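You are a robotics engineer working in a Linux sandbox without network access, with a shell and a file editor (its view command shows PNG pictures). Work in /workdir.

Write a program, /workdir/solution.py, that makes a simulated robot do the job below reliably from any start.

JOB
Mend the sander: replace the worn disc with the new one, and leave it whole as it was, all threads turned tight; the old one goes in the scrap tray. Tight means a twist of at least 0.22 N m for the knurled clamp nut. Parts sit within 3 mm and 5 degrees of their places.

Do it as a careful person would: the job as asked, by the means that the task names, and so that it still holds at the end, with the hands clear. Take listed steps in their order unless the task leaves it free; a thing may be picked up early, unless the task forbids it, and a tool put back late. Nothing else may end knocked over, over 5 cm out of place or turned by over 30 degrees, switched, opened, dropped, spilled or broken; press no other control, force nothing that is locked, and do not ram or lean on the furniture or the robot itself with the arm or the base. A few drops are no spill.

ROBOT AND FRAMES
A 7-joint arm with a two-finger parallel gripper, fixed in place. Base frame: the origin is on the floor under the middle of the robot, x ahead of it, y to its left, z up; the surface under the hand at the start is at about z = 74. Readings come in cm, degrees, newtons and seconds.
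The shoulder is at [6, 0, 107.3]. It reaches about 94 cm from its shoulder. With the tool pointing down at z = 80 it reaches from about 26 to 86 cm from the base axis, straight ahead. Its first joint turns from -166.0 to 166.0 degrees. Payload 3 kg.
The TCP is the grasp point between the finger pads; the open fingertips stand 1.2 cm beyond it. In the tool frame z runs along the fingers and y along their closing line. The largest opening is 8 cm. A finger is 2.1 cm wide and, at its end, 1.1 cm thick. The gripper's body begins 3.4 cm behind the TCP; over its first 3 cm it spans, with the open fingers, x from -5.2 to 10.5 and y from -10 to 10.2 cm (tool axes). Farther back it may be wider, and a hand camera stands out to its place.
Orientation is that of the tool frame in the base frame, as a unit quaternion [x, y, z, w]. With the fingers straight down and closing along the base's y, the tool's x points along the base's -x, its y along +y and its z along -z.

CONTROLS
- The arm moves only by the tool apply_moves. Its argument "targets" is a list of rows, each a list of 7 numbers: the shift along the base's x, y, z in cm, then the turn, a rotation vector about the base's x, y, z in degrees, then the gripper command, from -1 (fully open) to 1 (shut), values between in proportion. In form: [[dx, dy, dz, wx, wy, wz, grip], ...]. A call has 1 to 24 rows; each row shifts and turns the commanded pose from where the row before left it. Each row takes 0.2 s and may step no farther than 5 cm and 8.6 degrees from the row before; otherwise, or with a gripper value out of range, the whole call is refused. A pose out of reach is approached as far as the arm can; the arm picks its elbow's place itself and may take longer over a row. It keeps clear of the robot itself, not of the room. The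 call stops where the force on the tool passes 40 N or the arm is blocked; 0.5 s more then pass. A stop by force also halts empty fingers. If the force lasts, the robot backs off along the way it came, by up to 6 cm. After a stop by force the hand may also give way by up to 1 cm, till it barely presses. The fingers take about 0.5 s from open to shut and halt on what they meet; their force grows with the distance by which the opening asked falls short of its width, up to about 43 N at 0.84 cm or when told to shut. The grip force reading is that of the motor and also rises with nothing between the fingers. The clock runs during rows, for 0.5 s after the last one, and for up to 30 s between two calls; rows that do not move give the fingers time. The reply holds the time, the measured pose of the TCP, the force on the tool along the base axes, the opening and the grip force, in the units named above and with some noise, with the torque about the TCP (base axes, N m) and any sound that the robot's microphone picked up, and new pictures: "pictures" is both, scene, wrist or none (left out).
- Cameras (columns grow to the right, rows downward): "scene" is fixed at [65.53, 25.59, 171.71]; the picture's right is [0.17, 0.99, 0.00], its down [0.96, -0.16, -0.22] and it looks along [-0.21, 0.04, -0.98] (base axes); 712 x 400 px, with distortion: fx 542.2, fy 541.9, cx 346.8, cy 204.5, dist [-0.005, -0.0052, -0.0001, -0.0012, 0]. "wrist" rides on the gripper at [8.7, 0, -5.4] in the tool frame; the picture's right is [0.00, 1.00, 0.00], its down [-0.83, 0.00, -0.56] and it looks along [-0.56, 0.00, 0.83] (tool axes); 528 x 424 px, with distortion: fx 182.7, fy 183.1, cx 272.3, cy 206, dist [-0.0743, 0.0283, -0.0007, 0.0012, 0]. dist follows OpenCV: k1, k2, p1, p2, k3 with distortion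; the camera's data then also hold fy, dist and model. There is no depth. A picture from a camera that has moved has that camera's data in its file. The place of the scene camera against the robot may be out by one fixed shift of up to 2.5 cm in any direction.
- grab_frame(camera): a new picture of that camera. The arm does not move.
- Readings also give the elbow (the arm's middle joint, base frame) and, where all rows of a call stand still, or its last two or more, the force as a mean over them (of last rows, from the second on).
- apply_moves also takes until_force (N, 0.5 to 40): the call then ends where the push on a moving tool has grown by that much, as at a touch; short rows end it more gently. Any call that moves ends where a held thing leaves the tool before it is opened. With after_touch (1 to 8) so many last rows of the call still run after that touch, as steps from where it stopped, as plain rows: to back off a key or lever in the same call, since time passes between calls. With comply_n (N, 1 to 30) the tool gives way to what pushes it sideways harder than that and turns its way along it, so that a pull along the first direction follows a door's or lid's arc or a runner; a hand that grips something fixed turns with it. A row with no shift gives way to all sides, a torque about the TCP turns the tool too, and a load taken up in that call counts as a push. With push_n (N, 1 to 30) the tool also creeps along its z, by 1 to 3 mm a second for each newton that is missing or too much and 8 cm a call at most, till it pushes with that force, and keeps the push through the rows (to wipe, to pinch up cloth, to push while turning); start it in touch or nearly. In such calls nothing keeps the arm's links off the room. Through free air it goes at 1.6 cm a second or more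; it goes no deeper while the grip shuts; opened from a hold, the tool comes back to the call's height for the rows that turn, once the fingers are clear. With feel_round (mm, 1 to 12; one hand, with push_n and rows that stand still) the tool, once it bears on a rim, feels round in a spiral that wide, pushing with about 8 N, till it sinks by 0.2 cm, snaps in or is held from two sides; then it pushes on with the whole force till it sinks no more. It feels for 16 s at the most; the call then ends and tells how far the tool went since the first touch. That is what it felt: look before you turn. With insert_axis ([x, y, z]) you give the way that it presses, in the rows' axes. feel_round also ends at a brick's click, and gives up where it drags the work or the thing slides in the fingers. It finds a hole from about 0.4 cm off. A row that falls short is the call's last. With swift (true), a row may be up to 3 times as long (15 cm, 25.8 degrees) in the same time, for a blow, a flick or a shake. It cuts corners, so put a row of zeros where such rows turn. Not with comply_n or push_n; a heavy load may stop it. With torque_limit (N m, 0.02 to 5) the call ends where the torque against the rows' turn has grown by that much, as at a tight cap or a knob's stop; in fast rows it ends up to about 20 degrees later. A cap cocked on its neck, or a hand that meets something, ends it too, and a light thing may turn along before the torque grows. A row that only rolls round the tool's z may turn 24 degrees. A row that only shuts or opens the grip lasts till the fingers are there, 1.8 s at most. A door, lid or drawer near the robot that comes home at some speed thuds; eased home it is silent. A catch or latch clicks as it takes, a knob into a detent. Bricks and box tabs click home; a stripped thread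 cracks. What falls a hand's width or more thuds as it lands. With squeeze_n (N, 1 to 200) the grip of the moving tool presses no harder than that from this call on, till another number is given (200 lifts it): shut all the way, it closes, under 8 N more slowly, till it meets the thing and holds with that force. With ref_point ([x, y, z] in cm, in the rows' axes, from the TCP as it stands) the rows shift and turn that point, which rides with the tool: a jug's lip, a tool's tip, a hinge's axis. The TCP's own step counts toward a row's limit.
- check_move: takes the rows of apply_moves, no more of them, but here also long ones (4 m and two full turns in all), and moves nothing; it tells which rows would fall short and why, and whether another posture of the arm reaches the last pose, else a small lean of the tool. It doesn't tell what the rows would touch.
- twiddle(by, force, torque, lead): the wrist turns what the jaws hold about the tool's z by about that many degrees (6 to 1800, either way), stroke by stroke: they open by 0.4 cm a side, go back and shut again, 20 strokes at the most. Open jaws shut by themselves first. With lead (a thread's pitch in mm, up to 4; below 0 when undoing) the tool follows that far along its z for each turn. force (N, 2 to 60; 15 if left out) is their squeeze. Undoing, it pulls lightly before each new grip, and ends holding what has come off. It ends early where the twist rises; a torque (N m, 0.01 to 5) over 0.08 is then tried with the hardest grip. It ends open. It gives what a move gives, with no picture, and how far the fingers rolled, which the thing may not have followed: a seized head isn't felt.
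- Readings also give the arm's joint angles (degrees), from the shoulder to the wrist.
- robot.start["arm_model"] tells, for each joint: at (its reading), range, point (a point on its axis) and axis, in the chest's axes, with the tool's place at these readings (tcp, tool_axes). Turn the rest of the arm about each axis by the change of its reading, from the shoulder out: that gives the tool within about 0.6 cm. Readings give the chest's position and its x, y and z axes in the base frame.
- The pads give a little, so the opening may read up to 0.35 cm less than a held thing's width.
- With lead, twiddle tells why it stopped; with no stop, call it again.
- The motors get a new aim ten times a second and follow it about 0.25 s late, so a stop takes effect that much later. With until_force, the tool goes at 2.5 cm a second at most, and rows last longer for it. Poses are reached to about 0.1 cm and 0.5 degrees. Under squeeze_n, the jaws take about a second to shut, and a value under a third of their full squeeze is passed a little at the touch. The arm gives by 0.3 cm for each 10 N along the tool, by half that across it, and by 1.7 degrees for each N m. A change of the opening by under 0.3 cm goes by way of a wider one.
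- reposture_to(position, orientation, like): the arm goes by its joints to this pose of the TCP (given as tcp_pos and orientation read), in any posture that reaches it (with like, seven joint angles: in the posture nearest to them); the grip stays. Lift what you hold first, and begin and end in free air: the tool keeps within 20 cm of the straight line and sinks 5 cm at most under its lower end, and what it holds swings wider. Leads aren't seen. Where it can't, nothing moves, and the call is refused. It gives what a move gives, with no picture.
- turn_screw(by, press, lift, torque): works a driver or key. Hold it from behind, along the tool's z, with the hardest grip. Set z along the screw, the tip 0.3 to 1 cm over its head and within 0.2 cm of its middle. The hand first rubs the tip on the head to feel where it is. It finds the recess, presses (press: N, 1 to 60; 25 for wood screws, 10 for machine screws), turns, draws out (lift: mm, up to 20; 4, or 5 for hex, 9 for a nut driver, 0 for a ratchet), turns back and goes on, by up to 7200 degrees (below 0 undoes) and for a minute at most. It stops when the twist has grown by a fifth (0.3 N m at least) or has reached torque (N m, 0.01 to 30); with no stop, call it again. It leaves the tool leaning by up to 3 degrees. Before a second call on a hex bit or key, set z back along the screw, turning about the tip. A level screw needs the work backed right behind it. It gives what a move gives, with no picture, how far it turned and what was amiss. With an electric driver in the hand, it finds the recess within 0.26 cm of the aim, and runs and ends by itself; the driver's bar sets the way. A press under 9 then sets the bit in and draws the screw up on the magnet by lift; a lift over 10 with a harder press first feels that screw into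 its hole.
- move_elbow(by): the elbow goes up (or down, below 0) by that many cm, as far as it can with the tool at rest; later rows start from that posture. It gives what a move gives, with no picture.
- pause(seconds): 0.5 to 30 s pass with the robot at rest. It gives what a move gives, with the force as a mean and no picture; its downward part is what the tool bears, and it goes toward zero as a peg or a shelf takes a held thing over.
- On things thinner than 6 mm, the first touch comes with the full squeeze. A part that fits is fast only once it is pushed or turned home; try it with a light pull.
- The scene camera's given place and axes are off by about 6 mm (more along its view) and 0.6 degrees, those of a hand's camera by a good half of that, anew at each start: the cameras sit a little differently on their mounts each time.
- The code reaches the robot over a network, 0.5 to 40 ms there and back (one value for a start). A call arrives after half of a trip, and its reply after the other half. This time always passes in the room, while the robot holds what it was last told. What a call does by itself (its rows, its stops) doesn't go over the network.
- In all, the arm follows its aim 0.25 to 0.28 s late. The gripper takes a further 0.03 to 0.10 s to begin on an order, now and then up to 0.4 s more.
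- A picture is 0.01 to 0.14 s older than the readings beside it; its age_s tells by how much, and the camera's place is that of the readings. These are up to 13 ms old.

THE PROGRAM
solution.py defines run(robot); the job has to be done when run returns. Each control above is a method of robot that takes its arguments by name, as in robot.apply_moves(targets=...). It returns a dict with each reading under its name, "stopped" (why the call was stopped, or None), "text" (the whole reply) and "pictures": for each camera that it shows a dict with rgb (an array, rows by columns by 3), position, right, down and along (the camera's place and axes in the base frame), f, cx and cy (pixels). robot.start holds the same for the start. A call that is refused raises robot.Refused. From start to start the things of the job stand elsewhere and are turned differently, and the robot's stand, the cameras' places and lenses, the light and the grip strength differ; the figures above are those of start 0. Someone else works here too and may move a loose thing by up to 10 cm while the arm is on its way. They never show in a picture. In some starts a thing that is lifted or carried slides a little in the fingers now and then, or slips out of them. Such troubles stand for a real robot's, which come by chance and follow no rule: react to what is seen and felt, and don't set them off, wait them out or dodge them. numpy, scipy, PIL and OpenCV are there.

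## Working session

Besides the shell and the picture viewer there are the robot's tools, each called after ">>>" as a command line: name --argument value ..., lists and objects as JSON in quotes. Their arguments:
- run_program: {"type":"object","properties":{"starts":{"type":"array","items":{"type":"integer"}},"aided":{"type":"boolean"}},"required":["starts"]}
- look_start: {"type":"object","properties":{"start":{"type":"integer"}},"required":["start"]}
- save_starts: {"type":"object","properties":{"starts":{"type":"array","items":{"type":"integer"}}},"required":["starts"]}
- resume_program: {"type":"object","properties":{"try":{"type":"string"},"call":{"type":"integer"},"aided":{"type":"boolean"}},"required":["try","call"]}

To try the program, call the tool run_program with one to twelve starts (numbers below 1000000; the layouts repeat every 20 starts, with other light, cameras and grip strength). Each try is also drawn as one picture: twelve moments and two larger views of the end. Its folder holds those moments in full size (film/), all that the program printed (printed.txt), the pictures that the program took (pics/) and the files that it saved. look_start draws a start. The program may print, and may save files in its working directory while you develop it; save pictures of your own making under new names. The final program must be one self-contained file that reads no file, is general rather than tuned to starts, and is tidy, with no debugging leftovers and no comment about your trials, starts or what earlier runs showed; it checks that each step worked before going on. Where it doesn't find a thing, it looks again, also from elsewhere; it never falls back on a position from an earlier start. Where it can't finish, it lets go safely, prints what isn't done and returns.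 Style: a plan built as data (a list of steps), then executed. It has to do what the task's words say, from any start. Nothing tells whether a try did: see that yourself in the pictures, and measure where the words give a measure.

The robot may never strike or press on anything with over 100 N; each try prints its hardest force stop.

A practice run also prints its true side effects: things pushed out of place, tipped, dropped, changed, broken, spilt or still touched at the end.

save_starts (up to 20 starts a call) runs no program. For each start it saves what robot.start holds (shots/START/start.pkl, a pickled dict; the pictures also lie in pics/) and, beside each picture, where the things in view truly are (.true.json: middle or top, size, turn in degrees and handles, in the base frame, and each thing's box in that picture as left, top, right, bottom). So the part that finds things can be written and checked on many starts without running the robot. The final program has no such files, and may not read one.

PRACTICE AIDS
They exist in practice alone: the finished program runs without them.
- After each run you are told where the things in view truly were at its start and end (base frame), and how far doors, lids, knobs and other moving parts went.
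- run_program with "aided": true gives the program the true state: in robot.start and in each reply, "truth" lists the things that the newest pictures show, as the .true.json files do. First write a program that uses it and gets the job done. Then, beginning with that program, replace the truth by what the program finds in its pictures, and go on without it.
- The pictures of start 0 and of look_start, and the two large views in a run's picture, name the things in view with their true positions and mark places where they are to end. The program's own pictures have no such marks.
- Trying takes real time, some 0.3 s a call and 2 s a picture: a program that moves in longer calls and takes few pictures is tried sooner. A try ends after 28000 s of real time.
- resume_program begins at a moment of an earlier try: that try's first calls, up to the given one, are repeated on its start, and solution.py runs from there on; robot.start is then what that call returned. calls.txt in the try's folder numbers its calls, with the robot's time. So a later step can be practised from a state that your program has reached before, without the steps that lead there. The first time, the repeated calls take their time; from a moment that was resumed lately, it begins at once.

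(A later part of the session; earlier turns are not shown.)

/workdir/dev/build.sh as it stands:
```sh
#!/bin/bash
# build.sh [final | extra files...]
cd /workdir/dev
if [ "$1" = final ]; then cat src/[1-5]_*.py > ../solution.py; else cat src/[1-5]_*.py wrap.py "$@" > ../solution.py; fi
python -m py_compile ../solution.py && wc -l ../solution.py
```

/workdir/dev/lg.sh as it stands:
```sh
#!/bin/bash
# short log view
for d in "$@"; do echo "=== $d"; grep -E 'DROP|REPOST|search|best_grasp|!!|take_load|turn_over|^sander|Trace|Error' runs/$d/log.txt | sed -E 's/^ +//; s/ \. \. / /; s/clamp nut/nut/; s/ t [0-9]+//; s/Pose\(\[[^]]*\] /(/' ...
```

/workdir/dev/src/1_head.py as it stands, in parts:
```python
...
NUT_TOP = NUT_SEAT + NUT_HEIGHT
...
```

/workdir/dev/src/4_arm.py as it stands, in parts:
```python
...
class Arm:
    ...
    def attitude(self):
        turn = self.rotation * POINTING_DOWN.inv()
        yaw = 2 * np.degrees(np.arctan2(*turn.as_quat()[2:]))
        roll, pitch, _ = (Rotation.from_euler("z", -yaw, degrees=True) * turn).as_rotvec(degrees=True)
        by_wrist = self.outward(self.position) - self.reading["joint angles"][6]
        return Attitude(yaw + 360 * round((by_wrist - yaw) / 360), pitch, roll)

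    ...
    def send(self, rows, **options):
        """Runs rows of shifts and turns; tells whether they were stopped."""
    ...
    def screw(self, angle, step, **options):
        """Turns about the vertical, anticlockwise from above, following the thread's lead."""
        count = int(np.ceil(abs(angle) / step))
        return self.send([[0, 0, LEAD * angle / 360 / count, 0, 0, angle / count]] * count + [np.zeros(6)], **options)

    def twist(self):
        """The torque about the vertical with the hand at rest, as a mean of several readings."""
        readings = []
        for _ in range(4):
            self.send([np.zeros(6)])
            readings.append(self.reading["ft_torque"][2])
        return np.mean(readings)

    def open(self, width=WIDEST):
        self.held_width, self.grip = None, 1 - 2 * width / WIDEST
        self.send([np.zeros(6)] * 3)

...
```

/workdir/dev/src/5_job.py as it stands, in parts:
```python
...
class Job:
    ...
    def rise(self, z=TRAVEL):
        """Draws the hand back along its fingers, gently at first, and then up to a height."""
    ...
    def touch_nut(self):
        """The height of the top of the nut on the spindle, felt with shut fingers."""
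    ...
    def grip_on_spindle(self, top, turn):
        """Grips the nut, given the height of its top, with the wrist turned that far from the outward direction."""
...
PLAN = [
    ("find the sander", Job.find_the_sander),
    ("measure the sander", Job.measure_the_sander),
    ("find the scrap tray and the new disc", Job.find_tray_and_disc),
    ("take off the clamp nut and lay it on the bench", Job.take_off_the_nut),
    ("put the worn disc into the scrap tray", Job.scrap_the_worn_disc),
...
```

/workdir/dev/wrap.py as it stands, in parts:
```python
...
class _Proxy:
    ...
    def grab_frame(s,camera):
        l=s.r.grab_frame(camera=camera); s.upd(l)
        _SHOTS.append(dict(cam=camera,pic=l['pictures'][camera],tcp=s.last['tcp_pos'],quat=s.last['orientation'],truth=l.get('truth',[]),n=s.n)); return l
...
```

>>> run_program --starts '[72,73,74,75,76,77,78,79,80,81,82,83]' --aided true

```text
start 72: the program ran to its end; ended at 624 s after 364 calls; force stops 0; side effects: none; picture: runs/049_start72/film.png
truly, at the start (base frame, cm): new disc middle [22.7, 42.0, 75.4], turned -105.0 degrees; knurled clamp nut middle [45.3, 32.5, 87.1], turned -45.0 degrees; worn disc middle [45.3, 32.5, 84.8], turned -45.0 degrees; scrap tray top [58.7, 17.7, 74.4], turned -45.0 degrees; scrap tray middle [58.7, 17.7, 77.0], turned -45.0 degrees
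truly, at the end (base frame, cm): new disc middle [45.3, 32.5, 84.8], turned -105.0 degrees; knurled clamp nut middle [45.3, 32.5, 87.1], turned 159.0 degrees; worn disc middle [58.8, 17.4, 75.8], turned -85.0 degrees; scrap tray top [58.7, 17.7, 74.4], turned -45.0 degrees; scrap tray middle [58.7, 17.7, 77.0], turned -45.0 degrees
Done: the new disc is on, the nut is tight and the worn disc is in the scrap tray.

start 73: the program ran to its end; ended at 616 s after 322 calls; force stops 0; side effects: none; picture: runs/049_start73/film.png
truly, at the start (base frame, cm): new disc middle [34.8, 51.1, 75.4], turned -89.0 degrees; knurled clamp nut middle [48.8, 43.1, 87.1], turned -45.0 degrees; worn disc middle [48.8, 43.1, 84.8], turned -45.0 degrees; scrap tray top [62.2, 28.3, 74.4], turned -45.0 degrees; scrap tray middle [62.2, 28.3, 77.0], turned -45.0 degrees
truly, at the end (base frame, cm): new disc middle [48.8, 43.1, 84.8], turned -86.0 degrees; knurled clamp nut middle [48.8, 43.1, 87.1], turned 159.0 degrees; worn disc middle [62.4, 28.0, 75.8], turned -92.0 degrees; scrap tray top [62.2, 28.3, 74.4], turned -45.0 degrees; scrap tray middle [62.2, 28.3, 77.0], turned -45.0 degrees
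While trying to fit the new disc: the new disc is not where it was.
Done: the new disc is on, the nut is tight and the worn disc is in the scrap tray.

start 74: the program ran to its end; ended at 614 s after 358 calls; force stops 0; side effects: none; picture: runs/049_start74/film.png
truly, at the start (base frame, cm): new disc middle [32.2, 50.6, 75.4], turned 83.0 degrees; knurled clamp nut middle [45.2, 39.6, 87.1], turned -45.0 degrees; worn disc middle [45.2, 39.6, 84.8], turned -45.0 degrees; scrap tray top [58.7, 24.8, 74.4], turned -45.0 degrees; scrap tray middle [58.7, 24.8, 77.0], turned -45.0 degrees
truly, at the end (base frame, cm): new disc middle [45.2, 39.7, 84.8], turned 83.0 degrees; knurled clamp nut middle [45.2, 39.6, 87.1], turned 153.0 degrees; worn disc middle [58.8, 24.6, 75.8], turned -91.0 degrees; scrap tray top [58.7, 24.8, 74.4], turned -45.0 degrees; scrap tray middle [58.7, 24.8, 77.0], turned -45.0 degrees
Done: the new disc is on, the nut is tight and the worn disc is in the scrap tray.

start 75: the program ran to its end; ended at 655 s after 372 calls; force stops 0; side effects: none; picture: runs/049_start75/film.png
truly, at the start (base frame, cm): new disc middle [37.5, -4.9, 75.4], turned 76.0 degrees; knurled clamp nut middle [50.0, -9.0, 87.1], turned -90.0 degrees; worn disc middle [50.0, -9.0, 84.8], turned -90.0 degrees; scrap tray top [49.0, -29.0, 74.4], turned -90.0 degrees; scrap tray middle [49.0, -29.0, 77.0], turned -90.0 degrees
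truly, at the end (base frame, cm): new disc middle [50.0, -9.0, 84.8], turned 76.0 degrees; knurled clamp nut middle [50.0, -9.0, 87.1], turned 107.0 degrees; worn disc middle [49.3, -29.4, 75.8], turned -125.0 degrees; scrap tray top [49.0, -29.0, 74.4], turned -90.0 degrees; scrap tray middle [49.0, -29.0, 77.0], turned -90.0 degrees
While trying to screw the clamp nut on: it slipped out of the fingers.
Done: the new disc is on, the nut is tight and the worn disc is in the scrap tray.

start 76: the program ran to its end; ended at 706 s after 468 calls; force stops 0; side effects: none; picture: runs/049_start76/film.png
truly, at the start (base frame, cm): new disc middle [53.8, 50.9, 75.4], turned -175.0 degrees; knurled clamp nut middle [52.3, 32.5, 87.1], turned -45.0 degrees; worn disc middle [52.3, 32.5, 84.8], turned -45.0 degrees; scrap tray top [65.8, 17.7, 74.4], turned -45.0 degrees
truly, at the end (base frame, cm): new disc middle [52.3, 32.6, 84.8], turned -174.0 degrees; knurled clamp nut middle [52.3, 32.5, 87.1], turned 169.0 degrees; worn disc middle [66.0, 17.7, 75.8], turned -82.0 degrees; scrap tray top [65.8, 17.7, 74.4], turned -45.0 degrees; scrap tray middle [65.8, 17.7, 77.0], turned -45.0 degrees
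Done: the new disc is on, the nut is tight and the worn disc is in the scrap tray.

start 77: the program ran to its end; ended at 574 s after 304 calls; force stops 0; side effects: none; picture: runs/049_start77/film.png
truly, at the start (base frame, cm): new disc middle [21.3, 37.5, 75.4], turned 99.0 degrees; knurled clamp nut middle [38.2, 32.5, 87.1], turned -45.0 degrees; worn disc middle [38.2, 32.5, 84.8], turned -45.0 degrees; scrap tray top [51.6, 17.7, 74.4], turned -45.0 degrees
truly, at the end (base frame, cm): new disc middle [38.2, 32.6, 84.8], turned 98.0 degrees; knurled clamp nut middle [38.2, 32.5, 87.1], turned 165.0 degrees; worn disc middle [51.8, 17.5, 75.8], turned -92.0 degrees; scrap tray top [51.6, 17.7, 74.4], turned -45.0 degrees; scrap tray middle [51.6, 17.7, 77.0], turned -45.0 degrees
Done: the new disc is on, the nut is tight and the worn disc is in the scrap tray.

start 78: the program ran to its end; ended at 684 s after 421 calls; force stops 0; side effects: none; picture: runs/049_start78/film.png
truly, at the start (base frame, cm): new disc middle [48.1, 60.1, 75.4], turned 55.0 degrees; knurled clamp nut middle [55.9, 43.1, 87.1], turned -45.0 degrees; worn disc middle [55.9, 43.1, 84.8], turned -45.0 degrees; scrap tray top [69.3, 28.3, 74.4], turned -45.0 degrees
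truly, at the end (base frame, cm): new disc middle [55.8, 43.1, 84.8], turned 55.0 degrees; knurled clamp nut middle [55.9, 43.1, 87.1], turned 96.0 degrees; worn disc middle [69.5, 27.9, 75.8], turned -88.0 degrees; scrap tray top [69.3, 28.3, 74.4], turned -45.0 degrees; scrap tray middle [69.3, 28.3, 77.0], turned -45.0 degrees
Done: the new disc is on, the nut is tight and the worn disc is in the scrap tray.

start 79: the program ran to its end; ended at 593 s after 319 calls; force stops 0; side effects: none; picture: runs/049_start79/film.png
truly, at the start (base frame, cm): new disc middle [32.9, 49.0, 75.4], turned -51.0 degrees; knurled clamp nut middle [48.8, 43.1, 87.1], turned -45.0 degrees; worn disc middle [48.8, 43.1, 84.8], turned -45.0 degrees; scrap tray top [62.2, 28.3, 74.4], turned -45.0 degrees
truly, at the end (base frame, cm): new disc middle [48.7, 43.1, 84.8], turned -51.0 degrees; knurled clamp nut middle [48.8, 43.1, 87.1], turned 156.0 degrees; worn disc middle [62.4, 28.0, 75.8], turned -91.0 degrees; scrap tray top [62.2, 28.3, 74.4], turned -45.0 degrees; scrap tray middle [62.2, 28.3, 77.0], turned -45.0 degrees
Done: the new disc is on, the nut is tight and the worn disc is in the scrap tray.

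start 80: the program ran to its end; ended at 586 s after 312 calls; force stops 0; side effects: none; picture: runs/049_start80/film.png
truly, at the start (base frame, cm): new disc middle [48.7, 47.2, 75.4], turned -78.0 degrees; knurled clamp nut middle [55.9, 36.1, 87.1], turned -45.0 degrees; worn disc middle [55.9, 36.1, 84.8], turned -45.0 degrees; scrap tray top [69.3, 21.2, 74.4], turned -45.0 degrees
truly, at the end (base frame, cm): new disc middle [55.8, 36.1, 84.8], turned -78.0 degrees; knurled clamp nut middle [55.9, 36.1, 87.1], turned 95.0 degrees; worn disc middle [69.5, 21.1, 75.8], turned -81.0 degrees; scrap tray top [69.3, 21.2, 74.4], turned -45.0 degrees; scrap tray middle [69.3, 21.2, 77.0], turned -45.0 degrees
Done: the new disc is on, the nut is tight and the worn disc is in the scrap tray.

start 81: the program ran to its end; ended at 674 s after 391 calls; force stops 0; side effects: none; picture: runs/049_start81/film.png
truly, at the start (base frame, cm): new disc middle [52.7, 65.9, 75.4], turned 55.0 degrees; knurled clamp nut middle [52.3, 46.7, 87.1], turned -45.0 degrees; worn disc middle [52.3, 46.7, 84.8], turned -45.0 degrees; scrap tray top [65.8, 31.8, 74.4], turned -45.0 degrees
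truly, at the end (base frame, cm): new disc middle [52.3, 46.7, 84.8], turned 51.0 degrees; knurled clamp nut middle [52.3, 46.7, 87.1], turned 155.0 degrees; worn disc middle [65.9, 31.6, 75.8], turned -90.0 degrees; scrap tray top [65.8, 31.8, 74.4], turned -45.0 degrees; scrap tray middle [65.8, 31.8, 77.0], turned -45.0 degrees
Done: the new disc is on, the nut is tight and the worn disc is in the scrap tray.

start 82: the program ran to its end; ended at 581 s after 301 calls; force stops 0; side effects: none; picture: runs/049_start82/film.png
truly, at the start (base frame, cm): new disc middle [34.0, 50.3, 75.4], turned -169.0 degrees; knurled clamp nut middle [48.8, 43.1, 87.1], turned -45.0 degrees; worn disc middle [48.8, 43.1, 84.8], turned -45.0 degrees; scrap tray top [62.2, 28.3, 74.4], turned -45.0 degrees; scrap tray middle [62.2, 28.3, 77.0], turned -45.0 degrees
truly, at the end (base frame, cm): new disc middle [48.8, 43.1, 84.8], turned -170.0 degrees; knurled clamp nut middle [48.8, 43.1, 87.1], turned 149.0 degrees; worn disc middle [62.8, 28.3, 75.8], turned -91.0 degrees; scrap tray top [62.2, 28.3, 74.4], turned -45.0 degrees; scrap tray middle [62.2, 28.3, 77.0], turned -45.0 degrees
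Done: the new disc is on, the nut is tight and the worn disc is in the scrap tray.

start 83: the program ran to its end; ended at 621 s after 321 calls; force stops 0; side effects: none; picture: runs/049_start83/film.png
truly, at the start (base frame, cm): new disc middle [38.6, 40.4, 75.4], turned 37.0 degrees; knurled clamp nut middle [48.8, 29.0, 87.1], turned -45.0 degrees; worn disc middle [48.8, 29.0, 84.8], turned -45.0 degrees; scrap tray top [62.2, 14.2, 74.4], turned -45.0 degrees
truly, at the end (base frame, cm): new disc middle [48.8, 29.0, 84.8], turned 37.0 degrees; knurled clamp nut middle [48.8, 29.0, 87.1], turned 13.0 degrees; worn disc middle [62.3, 13.7, 75.8], turned -79.0 degrees; scrap tray top [62.2, 14.2, 74.4], turned -45.0 degrees; scrap tray middle [62.2, 14.2, 77.0], turned -45.0 degrees
While trying to screw the clamp nut on: the clamp nut is not where it was.
Done: the new disc is on, the nut is tight and the worn disc is in the scrap tray.
```

```bash
cd /workdir; for d in runs/049_start*; do echo -n "$d: "; grep -E '^ *twist' $d/log.txt | sed -E 's/.*-> //' | tr '\n' ' '; echo; done; tail -25 runs/049_start83/log.txt | cut -c1-180; dev/lg.sh 049_start75 049_start83
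```

```text
runs/049_start72: 0.00 0.11 0.21 0.22 0.27 0.32 0.29 0.27 0.20 0.18 0.20 0.18 0.25 0.25 0.24 0.35 
runs/049_start73: 0.00 0.12 0.27 0.27 0.31 0.35 
runs/049_start74: 0.01 0.14 0.22 0.21 0.27 0.33 0.29 0.28 0.24 0.22 0.19 0.17 0.13 0.18 0.27 0.33 
runs/049_start75: 0.01 0.21 0.20 0.27 0.24 0.27 0.28 0.20 0.19 0.11 0.22 0.32 0.29 0.33 
runs/049_start76: -0.01 0.10 0.20 0.25 0.24 0.25 0.18 0.15 0.13 0.17 0.12 0.15 0.22 0.21 0.27 0.26 0.18 0.24 0.23 0.09 -0.01 -0.00 0.15 0.27 0.27 0.30 0.27 0.23 0.26 0.20 0.17 0.06 0.15 0.31 
runs/049_start77: 0.00 0.15 0.13 0.20 0.23 0.28 0.35 0.30 
runs/049_start78: -0.01 0.05 0.07 0.16 0.15 0.24 0.25 0.26 0.22 0.23 0.17 0.17 0.07 0.10 0.21 0.29 0.28 0.26 0.25 0.22 0.16 0.18 0.16 0.11 0.12 0.32 
runs/049_start79: -0.00 0.08 0.17 0.17 0.16 0.18 0.19 0.29 0.33 
runs/049_start80: -0.01 0.06 0.05 0.12 0.26 0.18 0.26 0.21 0.31 0.32 
runs/049_start81: 0.01 0.07 0.10 0.07 0.16 0.21 0.21 0.25 0.27 0.26 0.23 0.22 0.20 0.17 0.15 0.11 0.40 0.20 0.36 
runs/049_start82: 0.01 0.11 0.29 0.21 0.26 0.33 0.24 0.31 
runs/049_start83: -0.02 0.12 0.15 0.19 0.20 0.37 0.39 
  best_grasp clamp nut #191 t 350 -> ([53.66 41.13 75.6 ],(225.80,0.00,0),5.60,3.30,45.00)
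  confirm . . #194 t 368 -> Pose([53.7 41.2 74. ] tilt 0 az 0) centre [53.7 41.2 74.9] TRUE [53.6, 41.2, 74.9] tilt 0
  confirm . . #196 t 370 -> Pose([53.6 41.1 74. ] tilt 0 az 0) centre [53.6 41.1 74.9] TRUE [53.6, 41.2, 74.9] tilt 0
  take_load clamp nut Pose([53.62 41.12 74.  ] tilt 0 az 0) #204 t 380 w 3.32 f 37 TRUE [53.7, 41.1, 74.9] tilt 0
start_thread #204 t 380
  carry_to [48.77 29.    0.  ] (169.15,0.00,0.00) #204 t 380
  #209 t 391.7 [48.73, 29.01, 88.66] w 3.29 F [-1.8, 1.0, -1.3] T 0.02 stopped in row 18: the force on the tool changed b []
  #211 t 396.6 [48.83, 28.99, 88.59] w 3.29 F [1.5, -0.6, -0.1] T -0.03 stopped in row 3: the force on the tool changed by []
touch_nut #211 t 397 -> 88.75
  #217 t 406.2 [48.82, 29.0, 89.98] w 0.01 F [0.8, 0.2, 0.3] T -0.01 stopped in row 15: the force on the tool changed b []
#265 t 559.4 [48.77, 29.02, 87.74] w 3.26 F [-1.3, 1.6, 0.2] T -0.08 stopped in row 7: the torque grew by the amount as []
touch_nut #265 t 559 -> 87.97
  #271 t 571.0 [48.81, 29.08, 89.2] w 0.01 F [0.4, 0.8, 0.9] T 0.02 stopped in row 23: the force on the tool changed b []
max joints [ 42.4  54.1  53.2 134.5  48.3  69.5 166.2]
== tighten the clamp nut #272
twist #272 t 572 -> -0.02
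twist #286 t 588 -> 0.12
twist #292 t 593 -> 0.15
twist #297 t 597 -> 0.19
twist #302 t 600 -> 0.20
twist #307 t 604 -> 0.37
twist #312 t 608 -> 0.39
max joints [  5.   16.3  38.6 134.   17.1  37.6 151.5]
== take the hand away and look the sander over #317
max joints [  6.9  17.6  39.5 138.3  13.1  55.8 136.1]
=== 049_start75
sander Fixture(centre=array([49.99, -9.01,  0.  ]), heading=np.float64(270.0)) tray Fixture(centre=array([ 49.24, -29.3 ,  74.  ]), heading=np.float64
take_load nut (tilt 0 az 0) #95 w 3.33 f 35 TRUE [49.9, -8.9, 88.6] tilt 0
best_grasp worn disc #103 -> ([49.99 -9.01 86.15],(33.40,0.00,0),7.00,4.40,0.00)
take_load worn disc (tilt 0 az 0) #115 w 4.29 f 35 TRUE [50.0, -9.0, 84.8] tilt 0
search [ 49.23 -29.31  74.98] 18 #140 -> (0.72,(tilt 6 az 15)) centre [ 49.6  -29.27  75.73] TRUE [49.3, -29.4, 75.8] tilt 0
best_grasp new disc #140 -> ([37.66 -4.95 76.75],(-23.92,0.00,0),7.00,4.40,0.00)
take_load new disc (tilt 0 az 0) #148 w 4.20 f 36 TRUE [37.5, -4.9, 75.4] tilt 0
best_grasp nut #160 -> ([62.11  5.03 75.6 ],(50.10,0.00,0),5.60,3.30,45.00)
take_load nut (tilt 0 az 0) #170 w 3.29 f 35 TRUE [62.1, 5.0, 74.9] tilt 0
start_thread #170 !! it slipped out of the fingers
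carry_to [49.99 -9.01  0.  ] (123.40,0.00,0.00) #170 !! it slipped out of the fingers
search [62.09  5.1  78.27] 18 #188 -> (0.81,(tilt 3 az 24)) centre [62.09  4.95 74.86] TRUE [62.1, 5.0, 74.9] tilt 0
best_grasp nut #188 -> ([62.09  4.95 75.6 ],(50.03,0.00,0),5.60,3.30,45.00)
take_load nut (tilt 0 az 0) #198 w 3.23 f 35 TRUE [62.1, 5.0, 74.9] tilt 0
=== 049_start83
sander Fixture(centre=array([48.77, 29.  ,  0.  ]), heading=np.float64(314.0)) tray Fixture(centre=array([62.3 , 13.74, 74.  ]), heading=np.float64(13
take_load nut (tilt 0 az 0) #92 w 3.31 f 37 TRUE [48.7, 29.0, 88.6] tilt 0
best_grasp worn disc #101 -> ([48.77 29.   86.15],(79.15,0.00,0),7.00,4.40,0.00)
take_load worn disc (tilt 0 az 0) #113 w 4.31 f 37 TRUE [48.7, 29.0, 84.8] tilt 0
search [62.38 13.72 74.98] 18 #138 -> (0.68,(tilt 5 az 138)) centre [62.22 13.8  75.74] TRUE [62.3, 13.7, 75.8] tilt 0
best_grasp new disc #138 -> ([38.61 40.45 76.75],(-13.87,0.00,0),7.00,4.40,0.00)
take_load new disc (tilt 0 az 0) #147 w 4.26 f 36 TRUE [38.6, 40.3, 75.4] tilt 0
pick_up nut #156 !! the clamp nut is not where it was
best_grasp nut #156 -> ([62.75 45.03 75.6 ],(73.44,0.00,0),5.60,3.30,45.00)
search [62.67 45.05 74.9 ] 18 #177 -> (0.77,(tilt 6 az 171)) centre [53.69 41.12 74.94] TRUE [53.6, 41.2, 74.9] tilt 0
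search [53.69 41.12 74.94] 18 #191 -> (0.79,(tilt 3 az 155)) centre [53.66 41.13 74.93] TRUE [53.6, 41.2, 74.9] tilt 0
best_grasp nut #191 -> ([53.66 41.13 75.6 ],(225.80,0.00,0),5.60,3.30,45.00)
take_load nut (tilt 0 az 0) #204 w 3.32 f 37 TRUE [53.7, 41.1, 74.9] tilt 0
```

```bash
cd /workdir; cat > dev/x13.py <<'EOF'

_run2=_run
def _run(robot):
    _run2(robot)
    job=_S['job']; arm=job.arm
    job.touch_nut(); idle=arm.twist()
    job.grip_on_spindle(NUT_TOP,-45)
    out=[]
    for i in range(36):
        arm.screw(1.0,1.0); raw=arm.reading['ft_torque'][2]-idle; t=arm.twist()-idle
        l=robot.r.grab_frame(camera='wrist')
        tr=[x for x in l['truth'] if 'nut' in x['name']]
        out.append('%.2f/%.2f@%s'%(raw,t,tr[0].get('turn',tr[0].get('yaw',tr[0])) if tr else '?'))
    print('UNDO',' '.join(out))
    arm.open(5.6); job.rise()
EOF
dev/build.sh x13.py; python - <<'EOF'
import json,glob
print(open(sorted(glob.glob('/workdir/shots/*/pics/*wrist*.true.json')+glob.glob('/workdir/shots/*/*wrist*.true.json'))[0]).read()[:900])
EOF
```

```text
1391 ../solution.py
{"time_s": 0.0, "things": [{"name": "new disc", "centre": [48.7, 47.2, 75.4], "size": [10.0, 10.0, 2.8], "yaw": -78.0, "tilt": 0, "foot_top_z": [74.0, 76.8], "box": [295, 175, 331, 207]}, {"name": "knurled clamp nut", "centre": [55.9, 36.1, 87.1], "size": [3.4, 3.4, 1.8], "yaw": -45.0, "tilt": 0, "foot_top_z": [86.2, 88.0], "box": [268, 234, 282, 246]}, {"name": "worn disc", "centre": [55.9, 36.1, 84.8], "size": [10.0, 10.0, 2.8], "yaw": -45.0, "tilt": 0, "foot_top_z": [83.4, 86.2], "box": [257, 217, 293, 245]}, {"name": "scrap tray", "top": [69.3, 21.2, 74.4], "size": [13.8, 18.8], "yaw": -45.0}]}
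```

>>> run_program --starts '[84,85,86,87,88,89]' --aided true

```text
start 84: the program ran to its end; ended at 967 s after 748 calls; force stops 0; side effects: none; picture: runs/050_start84/film.png
truly, at the start (base frame, cm): new disc middle [18.9, 46.7, 75.4], turned -130.0 degrees; knurled clamp nut middle [38.2, 39.6, 87.1], turned -45.0 degrees; worn disc middle [38.2, 39.6, 84.8], turned -45.0 degrees; scrap tray top [51.6, 24.8, 74.4], turned -45.0 degrees
truly, at the end (base frame, cm): new disc middle [38.2, 39.6, 84.8], turned -126.0 degrees; knurled clamp nut middle [38.2, 39.6, 87.1], turned -162.0 degrees; worn disc middle [51.7, 24.8, 75.8], turned -96.0 degrees; scrap tray top [51.6, 24.8, 74.4], turned -45.0 degrees; scrap tray middle [51.6, 24.8, 77.0], turned -45.0 degrees
While trying to screw the clamp nut on: the clamp nut is not where it was.
Done: the new disc is on, the nut is tight and the worn disc is in the scrap tray.
UNDO -0.20/-0.09@-172.0 -0.30/-0.09@-172.0 -0.18/-0.07@-172.0 -0.09/-0.07@-172.0 -0.08/0.03@-172.0 -0.03/-0.01@-172.0 -0.07/-0.11@-172.0 -0.12/0.01@-172.0 -0.15/0.05@-172.0 -0.12/0.15@-172.0 0.12/0.02@-172.0 -0.12/0.11@-172.0 -0.06/0.14@-172.0 -0.01/0.07@-172.0 0.01/0.21@-172.0 -0.08/0.09@-172.0 -0.20/-0.04@-171.0 -0.36/-0.15@-171.0 -0.39/-0.14@-171.0 -0.35/-0.22@-171.0 -0.33/-0.23@-170.0 -0.46/-0.23@-170.0 -0.42/-0.17@-169.0 -0.35/-0.20@-169.0 -0.43/-0.20@-168.0 -0.47/-0.19@-167.0 -0.27/-0.19@-167.0 -0.43/-0.15@-166.0 -0.20/-0.14@-166.0 -0.33/-0.18@-165.0 -0.26/-0.13@-165.0 -0.35/-0.23@-165.0 -0.32/-0.13@-164.0 -0.40/-0.22@-163.0 -0.15/-0.13@-162.0 -0.30/-0.05@-162.0

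start 85: the program ran to its end; ended at 777 s after 574 calls; force stops 0; side effects: none; picture: runs/050_start85/film.png
truly, at the start (base frame, cm): new disc middle [41.2, 59.4, 75.4], turned -133.0 degrees; knurled clamp nut middle [52.3, 39.6, 87.1], turned -45.0 degrees; worn disc middle [52.3, 39.6, 84.8], turned -45.0 degrees; scrap tray top [65.8, 24.8, 74.4], turned -45.0 degrees
truly, at the end (base frame, cm): new disc middle [52.3, 39.6, 84.8], turned -133.0 degrees; knurled clamp nut middle [52.3, 39.6, 87.1], turned 106.0 degrees; worn disc middle [66.4, 24.9, 75.8], turned -87.0 degrees; scrap tray top [65.8, 24.8, 74.4], turned -45.0 degrees; scrap tray middle [65.8, 24.8, 77.0], turned -45.0 degrees
Done: the new disc is on, the nut is tight and the worn disc is in the scrap tray.
UNDO -0.31/-0.08@70.0 -0.51/-0.25@71.0 -0.43/-0.16@72.0 -0.38/-0.19@73.0 -0.32/-0.20@73.0 -0.46/-0.19@74.0 -0.27/-0.15@76.0 -0.37/-0.14@77.0 -0.20/-0.10@78.0 -0.21/-0.20@79.0 -0.26/-0.08@80.0 -0.13/-0.06@81.0 -0.23/-0.09@82.0 0.02/-0.07@83.0 -0.21/-0.07@84.0 -0.13/-0.03@85.0 -0.15/-0.06@86.0 -0.05/-0.04@87.0 -0.08/-0.07@88.0 -0.11/0.01@89.0 -0.04/-0.01@91.0 0.01/-0.01@92.0 -0.06/-0.05@93.0 -0.05/-0.06@94.0 -0.06/-0.02@95.0 0.01/-0.02@96.0 0.00/0.02@97.0 -0.04/0.01@98.0 0.06/0.02@99.0 -0.01/-0.00@100.0 -0.05/0.02@101.0 0.01/-0.01@102.0 0.01/-0.00@103.0 0.01/-0.02@104.0 0.06/-0.02@105.0 0.01/0.02@106.0

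start 86: the program ran to its end; ended at 818 s after 631 calls; force stops 0; side effects: none; picture: runs/050_start86/film.png
truly, at the start (base frame, cm): new disc middle [47.7, 48.0, 75.4], turned -28.0 degrees; knurled clamp nut middle [55.9, 36.1, 87.1], turned -45.0 degrees; worn disc middle [55.9, 36.1, 84.8], turned -45.0 degrees; scrap tray top [69.3, 21.2, 74.4], turned -45.0 degrees
truly, at the end (base frame, cm): new disc middle [55.8, 36.0, 84.8], turned -28.0 degrees; knurled clamp nut middle [55.9, 36.1, 87.1], turned 161.0 degrees; worn disc middle [69.6, 21.1, 75.8], turned -81.0 degrees; scrap tray top [69.3, 21.2, 74.4], turned -45.0 degrees; scrap tray middle [69.3, 21.2, 77.0], turned -45.0 degrees
Done: the new disc is on, the nut is tight and the worn disc is in the scrap tray.
UNDO -0.22/-0.19@149.0 -0.13/-0.20@149.0 -0.28/-0.21@150.0 -0.38/-0.12@150.0 -0.27/-0.25@151.0 -0.23/-0.18@151.0 -0.34/-0.14@152.0 -0.25/-0.07@152.0 -0.24/-0.06@152.0 -0.34/-0.19@152.0 -0.30/-0.16@153.0 -0.16/-0.04@153.0 -0.22/-0.01@153.0 -0.14/-0.05@153.0 -0.33/0.03@154.0 -0.09/-0.08@154.0 -0.14/0.04@154.0 -0.15/0.05@154.0 -0.10/0.06@154.0 -0.01/0.03@154.0 -0.05/0.16@154.0 0.08/0.08@154.0 0.02/0.14@154.0 0.15/0.16@154.0 -0.00/0.25@154.0 0.09/0.12@154.0 -0.05/0.05@154.0 -0.24/-0.05@154.0 -0.21/-0.10@154.0 -0.40/0.00@155.0 -0.23/-0.16@156.0 -0.14/-0.18@157.0 -0.13/-0.18@158.0 -0.07/-0.13@159.0 -0.07/-0.11@160.0 -0.19/-0.14@161.0

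start 87: the program ran to its end; ended at 736 s after 533 calls; force stops 0; side effects: none; picture: runs/050_start87/film.png
truly, at the start (base frame, cm): new disc middle [41.6, 59.5, 75.4], turned -2.0 degrees; knurled clamp nut middle [48.8, 43.1, 87.1], turned -45.0 degrees; worn disc middle [48.8, 43.1, 84.8], turned -45.0 degrees; scrap tray top [62.2, 28.3, 74.4], turned -45.0 degrees; scrap tray middle [62.2, 28.3, 77.0], turned -45.0 degrees
truly, at the end (base frame, cm): new disc middle [48.7, 43.1, 84.8], turned -2.0 degrees; knurled clamp nut middle [48.8, 43.1, 87.1], turned 111.0 degrees; worn disc middle [62.6, 28.3, 75.8], turned -92.0 degrees; scrap tray top [62.2, 28.3, 74.4], turned -45.0 degrees; scrap tray middle [62.2, 28.3, 77.0], turned -45.0 degrees
Done: the new disc is on, the nut is tight and the worn disc is in the scrap tray.
UNDO -0.10/-0.03@76.0 -0.23/-0.17@76.0 -0.41/-0.19@77.0 -0.36/-0.21@77.0 -0.42/-0.22@78.0 -0.24/-0.30@79.0 -0.26/-0.17@80.0 -0.42/-0.21@81.0 -0.21/-0.20@82.0 -0.24/-0.11@84.0 -0.18/-0.15@85.0 -0.24/-0.10@86.0 -0.24/-0.08@87.0 -0.14/-0.09@88.0 -0.01/-0.04@89.0 -0.07/-0.07@90.0 -0.06/-0.06@91.0 -0.00/-0.06@92.0 -0.03/-0.05@93.0 -0.03/-0.00@94.0 -0.06/-0.01@95.0 0.02/0.01@96.0 -0.10/-0.05@97.0 -0.00/0.05@98.0 0.03/0.04@99.0 0.03/-0.00@100.0 -0.01/-0.02@102.0 0.01/-0.01@103.0 -0.08/0.00@104.0 0.05/-0.01@105.0 -0.03/0.00@106.0 -0.06/-0.01@107.0 -0.06/0.01@108.0 0.04/0.00@109.0 -0.03/-0.00@110.0 -0.04/-0.01@111.0

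start 88: the program ran to its end; ended at 964 s after 657 calls; force stops 0; side effects: none; picture: runs/050_start88/film.png
truly, at the start (base frame, cm): new disc middle [34.3, 37.5, 75.4], turned 35.0 degrees; knurled clamp nut middle [48.8, 29.0, 87.1], turned -45.0 degrees; worn disc middle [48.8, 29.0, 84.8], turned -45.0 degrees; scrap tray top [62.2, 14.2, 74.4], turned -45.0 degrees
truly, at the end (base frame, cm): new disc middle [48.8, 29.0, 84.8], turned 34.0 degrees; knurled clamp nut middle [48.8, 29.0, 87.1], turned 159.0 degrees; worn disc middle [62.5, 13.8, 75.8], turned -82.0 degrees; scrap tray top [62.2, 14.2, 74.4], turned -45.0 degrees; scrap tray middle [62.2, 14.2, 77.0], turned -45.0 degrees
While trying to put the worn disc into the scrap tray: it slipped out of the fingers.
While trying to screw the clamp nut on: it slipped out of the fingers.
While trying to screw the clamp nut on: it slipped out of the fingers.
While trying to screw the clamp nut on: it slipped out of the fingers.
Done: the new disc is on, the nut is tight and the worn disc is in the scrap tray.
UNDO 0.08/0.14@127.0 -0.20/-0.02@127.0 -0.09/-0.02@127.0 -0.21/-0.11@127.0 -0.27/-0.16@128.0 -0.30/-0.20@129.0 -0.29/-0.17@130.0 -0.18/-0.20@130.0 -0.30/-0.17@132.0 -0.32/0.00@132.0 -0.24/-0.08@134.0 -0.30/-0.03@135.0 -0.15/-0.07@136.0 -0.07/-0.14@137.0 -0.09/-0.09@138.0 -0.12/-0.07@139.0 -0.10/-0.05@140.0 -0.13/0.01@141.0 -0.17/-0.11@142.0 -0.11/-0.11@143.0 -0.13/-0.07@144.0 -0.03/-0.07@145.0 -0.05/-0.04@146.0 -0.04/-0.06@147.0 0.00/-0.03@148.0 -0.05/0.01@149.0 -0.03/-0.02@150.0 -0.06/-0.04@151.0 0.01/-0.02@152.0 0.03/-0.01@153.0 -0.02/-0.02@154.0 -0.07/-0.00@155.0 0.00/-0.03@156.0 -0.05/-0.01@157.0 -0.06/0.00@158.0 -0.06/-0.02@159.0

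start 89: the program ran to its end; ended at 795 s after 585 calls; force stops 0; side effects: none; picture: runs/050_start89/film.png
truly, at the start (base frame, cm): new disc middle [38.8, 53.9, 75.4], turned 169.0 degrees; knurled clamp nut middle [45.3, 39.6, 87.1], turned -45.0 degrees; worn disc middle [45.3, 39.6, 84.8], turned -45.0 degrees; scrap tray top [58.7, 24.7, 74.4], turned -45.0 degrees
truly, at the end (base frame, cm): new disc middle [45.2, 39.6, 84.8], turned 176.0 degrees; knurled clamp nut middle [45.3, 39.6, 87.1], turned 111.0 degrees; worn disc middle [59.0, 24.9, 75.8], turned -90.0 degrees; scrap tray top [58.7, 24.7, 74.4], turned -45.0 degrees; scrap tray middle [58.7, 24.7, 77.0], turned -45.0 degrees
Done: the new disc is on, the nut is tight and the worn disc is in the scrap tray.
UNDO -0.35/-0.33@73.0 -0.45/-0.33@74.0 -0.43/-0.25@75.0 -0.34/-0.28@76.0 -0.54/-0.21@77.0 -0.43/-0.20@78.0 -0.24/-0.19@80.0 -0.17/-0.09@81.0 -0.08/-0.12@82.0 -0.32/-0.15@83.0 -0.12/-0.17@84.0 -0.21/-0.05@85.0 -0.18/-0.11@86.0 -0.09/-0.07@87.0 -0.17/-0.07@89.0 -0.07/-0.02@90.0 -0.18/-0.03@91.0 -0.09/-0.07@92.0 -0.07/-0.03@93.0 -0.07/-0.03@94.0 -0.08/-0.03@95.0 -0.07/-0.02@96.0 -0.01/0.00@97.0 -0.01/-0.04@98.0 -0.03/-0.03@99.0 0.01/0.01@100.0 -0.04/0.00@101.0 -0.01/-0.01@102.0 0.01/0.01@103.0 0.01/0.01@104.0 -0.01/-0.00@105.0 0.01/-0.01@106.0 0.01/-0.01@107.0 -0.01/-0.00@108.0 0.02/-0.02@109.0 -0.03/-0.00@111.0
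```

```bash
cd /workdir; sed 's/^_run2=_run/PLAN[:]=PLAN[:2]\n_run2=_run/' dev/x13.py > dev/x14.py; head -5 dev/x14.py; dev/build.sh x14.py
```

```text
PLAN[:]=PLAN[:2]
_run2=_run
def _run(robot):
    _run2(robot)
1392 ../solution.py
```

>>> run_program --starts '[84,85,86,87,88,89]' --aided true

```text
start 84: the program ran to its end; ended at 205 s after 256 calls; force stops 0; side effects: none; picture: runs/051_start84/film.png
truly, at the start (base frame, cm): new disc middle [18.9, 46.7, 75.4], turned -130.0 degrees; knurled clamp nut middle [38.2, 39.6, 87.1], turned -45.0 degrees; worn disc middle [38.2, 39.6, 84.8], turned -45.0 degrees; scrap tray top [51.6, 24.8, 74.4], turned -45.0 degrees
truly, at the end (base frame, cm): new disc middle [18.9, 46.7, 75.4], turned -130.0 degrees; knurled clamp nut middle [38.2, 39.6, 87.1], turned -5.0 degrees; worn disc middle [38.2, 39.6, 84.8], turned -45.0 degrees; scrap tray top [51.6, 24.8, 74.4], turned -45.0 degrees; scrap tray middle [51.6, 24.8, 77.0], turned -45.0 degrees
Done: the new disc is on, the nut is tight and the worn disc is in the scrap tray.
UNDO 0.01/-0.04@-44.0 -0.07/0.00@-43.0 0.01/-0.02@-42.0 -0.04/-0.05@-41.0 0.03/-0.03@-40.0 -0.05/-0.01@-39.0 -0.06/-0.04@-37.0 -0.02/-0.04@-36.0 -0.06/-0.02@-35.0 -0.06/-0.01@-34.0 -0.04/-0.02@-33.0 -0.03/-0.02@-32.0 0.03/0.00@-30.0 -0.04/-0.04@-29.0 0.01/-0.04@-28.0 -0.03/-0.04@-27.0 0.00/-0.01@-26.0 -0.05/-0.00@-25.0 0.02/-0.02@-23.0 0.00/-0.01@-22.0 -0.05/0.02@-21.0 -0.06/-0.03@-20.0 0.03/0.02@-19.0 -0.02/-0.02@-18.0 -0.02/-0.03@-16.0 -0.05/-0.04@-15.0 -0.05/0.01@-14.0 -0.06/-0.01@-13.0 -0.01/-0.03@-12.0 -0.06/-0.02@-11.0 -0.06/-0.03@-10.0 -0.06/-0.06@-9.0 0.01/-0.02@-8.0 -0.06/-0.04@-7.0 0.00/-0.05@-6.0 -0.03/0.01@-5.0

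start 85: the program ran to its end; ended at 206 s after 258 calls; force stops 0; side effects: none; picture: runs/051_start85/film.png
truly, at the start (base frame, cm): new disc middle [41.2, 59.4, 75.4], turned -133.0 degrees; knurled clamp nut middle [52.3, 39.6, 87.1], turned -45.0 degrees; worn disc middle [52.3, 39.6, 84.8], turned -45.0 degrees; scrap tray top [65.8, 24.8, 74.4], turned -45.0 degrees
truly, at the end (base frame, cm): new disc middle [41.2, 59.4, 75.4], turned -133.0 degrees; knurled clamp nut middle [52.3, 39.6, 87.1], turned -13.0 degrees; worn disc middle [52.3, 39.6, 84.8], turned -45.0 degrees; scrap tray top [65.8, 24.8, 74.4], turned -45.0 degrees; scrap tray middle [65.8, 24.8, 77.0], turned -45.0 degrees
Done: the new disc is on, the nut is tight and the worn disc is in the scrap tray.
UNDO -0.05/0.01@-46.0 -0.09/0.04@-46.0 -0.02/-0.03@-45.0 0.01/-0.02@-44.0 -0.01/0.01@-43.0 0.04/-0.03@-43.0 0.02/0.00@-42.0 -0.02/-0.01@-41.0 0.06/-0.02@-40.0 -0.02/-0.03@-39.0 0.03/-0.01@-38.0 -0.01/0.01@-37.0 -0.03/0.00@-36.0 -0.05/0.00@-35.0 -0.04/-0.03@-34.0 -0.03/-0.01@-33.0 -0.02/0.02@-32.0 0.01/-0.00@-31.0 -0.04/-0.03@-30.0 -0.07/-0.01@-29.0 0.04/-0.02@-28.0 0.01/-0.02@-27.0 0.02/-0.03@-26.0 -0.06/-0.01@-25.0 -0.04/-0.03@-25.0 -0.05/-0.01@-24.0 -0.00/-0.01@-22.0 -0.03/-0.03@-21.0 -0.02/-0.05@-20.0 -0.07/-0.02@-19.0 -0.00/-0.02@-18.0 0.02/-0.02@-17.0 -0.03/-0.02@-16.0 -0.02/-0.03@-15.0 -0.05/-0.03@-15.0 0.04/0.01@-13.0

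start 86: the program ran to its end; ended at 203 s after 256 calls; force stops 0; side effects: none; picture: runs/051_start86/film.png
truly, at the start (base frame, cm): new disc middle [47.7, 48.0, 75.4], turned -28.0 degrees; knurled clamp nut middle [55.9, 36.1, 87.1], turned -45.0 degrees; worn disc middle [55.9, 36.1, 84.8], turned -45.0 degrees; scrap tray top [69.3, 21.2, 74.4], turned -45.0 degrees
truly, at the end (base frame, cm): new disc middle [47.7, 48.0, 75.4], turned -28.0 degrees; knurled clamp nut middle [55.9, 36.1, 87.1], turned -16.0 degrees; worn disc middle [55.9, 36.1, 84.8], turned -45.0 degrees; scrap tray top [69.3, 21.2, 74.4], turned -45.0 degrees; scrap tray middle [69.3, 21.2, 77.0], turned -45.0 degrees
Done: the new disc is on, the nut is tight and the worn disc is in the scrap tray.
UNDO -0.04/0.01@-44.0 -0.00/0.01@-43.0 -0.04/0.02@-43.0 -0.02/0.01@-42.0 0.04/0.03@-41.0 -0.01/0.02@-40.0 0.01/0.00@-39.0 -0.02/0.01@-38.0 -0.01/0.03@-37.0 0.01/0.01@-36.0 0.04/0.02@-35.0 0.04/0.01@-34.0 0.02/0.03@-33.0 -0.04/0.03@-32.0 -0.01/0.02@-31.0 0.02/0.02@-31.0 -0.00/-0.02@-30.0 -0.00/-0.00@-29.0 -0.00/0.02@-28.0 -0.01/0.01@-27.0 -0.00/0.02@-26.0 -0.01/0.01@-25.0 0.02/-0.01@-25.0 -0.01/-0.03@-24.0 0.03/0.02@-23.0 -0.04/0.02@-22.0 0.01/0.03@-21.0 -0.00/0.02@-20.0 -0.01/0.00@-19.0 -0.04/0.02@-18.0 0.01/0.04@-18.0 -0.04/0.01@-18.0 0.01/0.02@-18.0 0.03/0.03@-18.0 0.01/0.01@-17.0 -0.00/0.00@-16.0

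start 87: the program ran to its end; ended at 200 s after 256 calls; force stops 0; side effects: none; picture: runs/051_start87/film.png
truly, at the start (base frame, cm): new disc middle [41.6, 59.5, 75.4], turned -2.0 degrees; knurled clamp nut middle [48.8, 43.1, 87.1], turned -45.0 degrees; worn disc middle [48.8, 43.1, 84.8], turned -45.0 degrees; scrap tray top [62.2, 28.3, 74.4], turned -45.0 degrees; scrap tray middle [62.2, 28.3, 77.0], turned -45.0 degrees
truly, at the end (base frame, cm): new disc middle [41.6, 59.5, 75.4], turned -2.0 degrees; knurled clamp nut middle [48.8, 43.1, 87.1], turned -9.0 degrees; worn disc middle [48.8, 43.1, 84.8], turned -45.0 degrees; scrap tray top [62.2, 28.3, 74.4], turned -45.0 degrees; scrap tray middle [62.2, 28.3, 77.0], turned -45.0 degrees
Done: the new disc is on, the nut is tight and the worn disc is in the scrap tray.
UNDO -0.02/0.00@-44.0 -0.03/-0.03@-43.0 0.02/0.02@-42.0 0.03/0.01@-41.0 -0.02/-0.01@-40.0 -0.05/-0.01@-39.0 0.01/0.02@-38.0 0.02/0.01@-37.0 0.00/-0.00@-36.0 0.00/-0.03@-35.0 0.02/-0.03@-34.0 -0.01/0.01@-33.0 -0.01/0.02@-32.0 0.02/0.02@-31.0 -0.03/0.00@-30.0 0.01/0.01@-29.0 0.03/0.00@-28.0 -0.01/0.02@-27.0 0.02/0.01@-26.0 0.00/-0.00@-25.0 -0.04/0.01@-24.0 -0.02/0.02@-23.0 0.00/-0.00@-22.0 0.00/0.02@-21.0 0.03/0.01@-20.0 0.01/-0.03@-19.0 -0.03/0.02@-18.0 -0.04/0.03@-17.0 -0.01/0.02@-16.0 -0.05/0.00@-15.0 0.01/0.01@-14.0 0.03/0.01@-13.0 -0.01/0.01@-12.0 -0.01/-0.01@-11.0 -0.05/-0.01@-10.0 -0.05/0.03@-9.0

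start 88: the program ran to its end; ended at 207 s after 257 calls; force stops 0; side effects: none; picture: runs/051_start88/film.png
truly, at the start (base frame, cm): new disc middle [34.3, 37.5, 75.4], turned 35.0 degrees; knurled clamp nut middle [48.8, 29.0, 87.1], turned -45.0 degrees; worn disc middle [48.8, 29.0, 84.8], turned -45.0 degrees; scrap tray top [62.2, 14.2, 74.4], turned -45.0 degrees
truly, at the end (base frame, cm): new disc middle [34.3, 37.5, 75.4], turned 35.0 degrees; knurled clamp nut middle [48.8, 29.0, 87.1], turned -11.0 degrees; worn disc middle [48.8, 29.0, 84.8], turned -45.0 degrees; scrap tray top [62.2, 14.2, 74.4], turned -45.0 degrees; scrap tray middle [62.2, 14.2, 77.0], turned -45.0 degrees
Done: the new disc is on, the nut is tight and the worn disc is in the scrap tray.
UNDO -0.01/-0.01@-44.0 -0.06/-0.02@-43.0 0.02/0.01@-42.0 -0.06/-0.00@-41.0 -0.01/-0.00@-40.0 -0.01/0.02@-39.0 0.01/0.02@-39.0 -0.07/-0.01@-38.0 0.05/0.01@-37.0 -0.01/-0.00@-36.0 -0.01/-0.02@-35.0 -0.01/0.02@-34.0 -0.01/0.02@-33.0 -0.01/0.03@-32.0 -0.03/-0.01@-31.0 0.04/-0.01@-30.0 -0.01/0.01@-29.0 -0.01/-0.02@-28.0 -0.01/-0.00@-27.0 -0.03/0.02@-26.0 -0.04/-0.01@-25.0 -0.01/-0.01@-24.0 0.01/0.01@-24.0 -0.03/0.02@-23.0 0.04/-0.02@-22.0 -0.03/-0.02@-21.0 -0.01/0.01@-20.0 0.01/-0.03@-19.0 0.01/-0.00@-18.0 0.01/-0.00@-17.0 0.02/0.01@-16.0 0.01/0.01@-15.0 -0.01/-0.01@-14.0 -0.01/-0.03@-13.0 -0.04/0.00@-12.0 -0.01/-0.01@-11.0

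start 89: the program ran to its end; ended at 208 s after 257 calls; force stops 0; side effects: none; picture: runs/051_start89/film.png
truly, at the start (base frame, cm): new disc middle [38.8, 53.9, 75.4], turned 169.0 degrees; knurled clamp nut middle [45.3, 39.6, 87.1], turned -45.0 degrees; worn disc middle [45.3, 39.6, 84.8], turned -45.0 degrees; scrap tray top [58.7, 24.7, 74.4], turned -45.0 degrees
truly, at the end (base frame, cm): new disc middle [38.8, 53.9, 75.4], turned 169.0 degrees; knurled clamp nut middle [45.3, 39.6, 87.1], turned -9.0 degrees; worn disc middle [45.3, 39.6, 84.8], turned -45.0 degrees; scrap tray top [58.7, 24.7, 74.4], turned -45.0 degrees; scrap tray middle [58.7, 24.7, 77.0], turned -45.0 degrees
Done: the new disc is on, the nut is tight and the worn disc is in the scrap tray.
UNDO 0.03/-0.01@-44.0 -0.01/-0.01@-43.0 -0.04/0.01@-42.0 0.01/-0.03@-41.0 -0.00/-0.03@-40.0 -0.04/-0.01@-39.0 -0.04/-0.01@-38.0 -0.04/-0.03@-37.0 -0.03/-0.03@-36.0 -0.07/-0.01@-35.0 -0.04/-0.03@-34.0 -0.04/-0.00@-33.0 -0.01/-0.01@-32.0 0.06/0.01@-31.0 0.04/-0.02@-30.0 0.01/-0.01@-29.0 -0.04/-0.01@-28.0 -0.07/-0.02@-27.0 -0.07/-0.03@-26.0 0.06/-0.03@-25.0 -0.00/-0.02@-24.0 0.01/-0.02@-23.0 -0.00/-0.01@-22.0 0.01/-0.03@-21.0 0.01/-0.03@-20.0 -0.01/-0.00@-19.0 -0.06/0.02@-18.0 -0.03/-0.00@-17.0 0.04/-0.02@-16.0 -0.00/-0.01@-15.0 -0.04/-0.02@-14.0 0.03/-0.02@-13.0 -0.04/0.01@-12.0 -0.03/-0.04@-11.0 -0.06/0.01@-10.0 0.01/-0.01@-9.0
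```

```bash
cd /workdir; cat > dev/x15.py <<'EOF'

PLAN[:]=PLAN[:2]
_run2=_run
def _run(robot):
    _run2(robot)
    job=_S['job']; arm=job.arm
    job.touch_nut(); idle=arm.twist()
    job.grip_on_spindle(NUT_TOP,160)
    out=[]; data=[]
    for i in range(60):
        arm.screw(-1.5,1.5); raw=arm.reading['ft_torque'][2]-idle; rs=[]
        for _ in range(4):
            arm.send([np.zeros(6)]); rs.append(arm.reading['ft_torque'][2]-idle)
        l=robot.r.grab_frame(camera='wrist')
        tr=[x for x in l['truth'] if 'nut' in x['name']]
        a=-45-tr[0]['yaw'] if tr else np.nan
        data.append([a,raw,*rs,arm.attitude.yaw,arm.reading['grip_width'],*arm.reading['force']])
        out.append('%.2f/%.2f@%.0f'%(raw,np.mean(rs),a))
    print('f',arm.reading['grasp_force'],'TIGHTEN',' '.join(out))
    np.save('tight.npy',np.array(data))
    arm.open(5.6); job.rise()
EOF
dev/build.sh x15.py
```

```text
1397 ../solution.py
```

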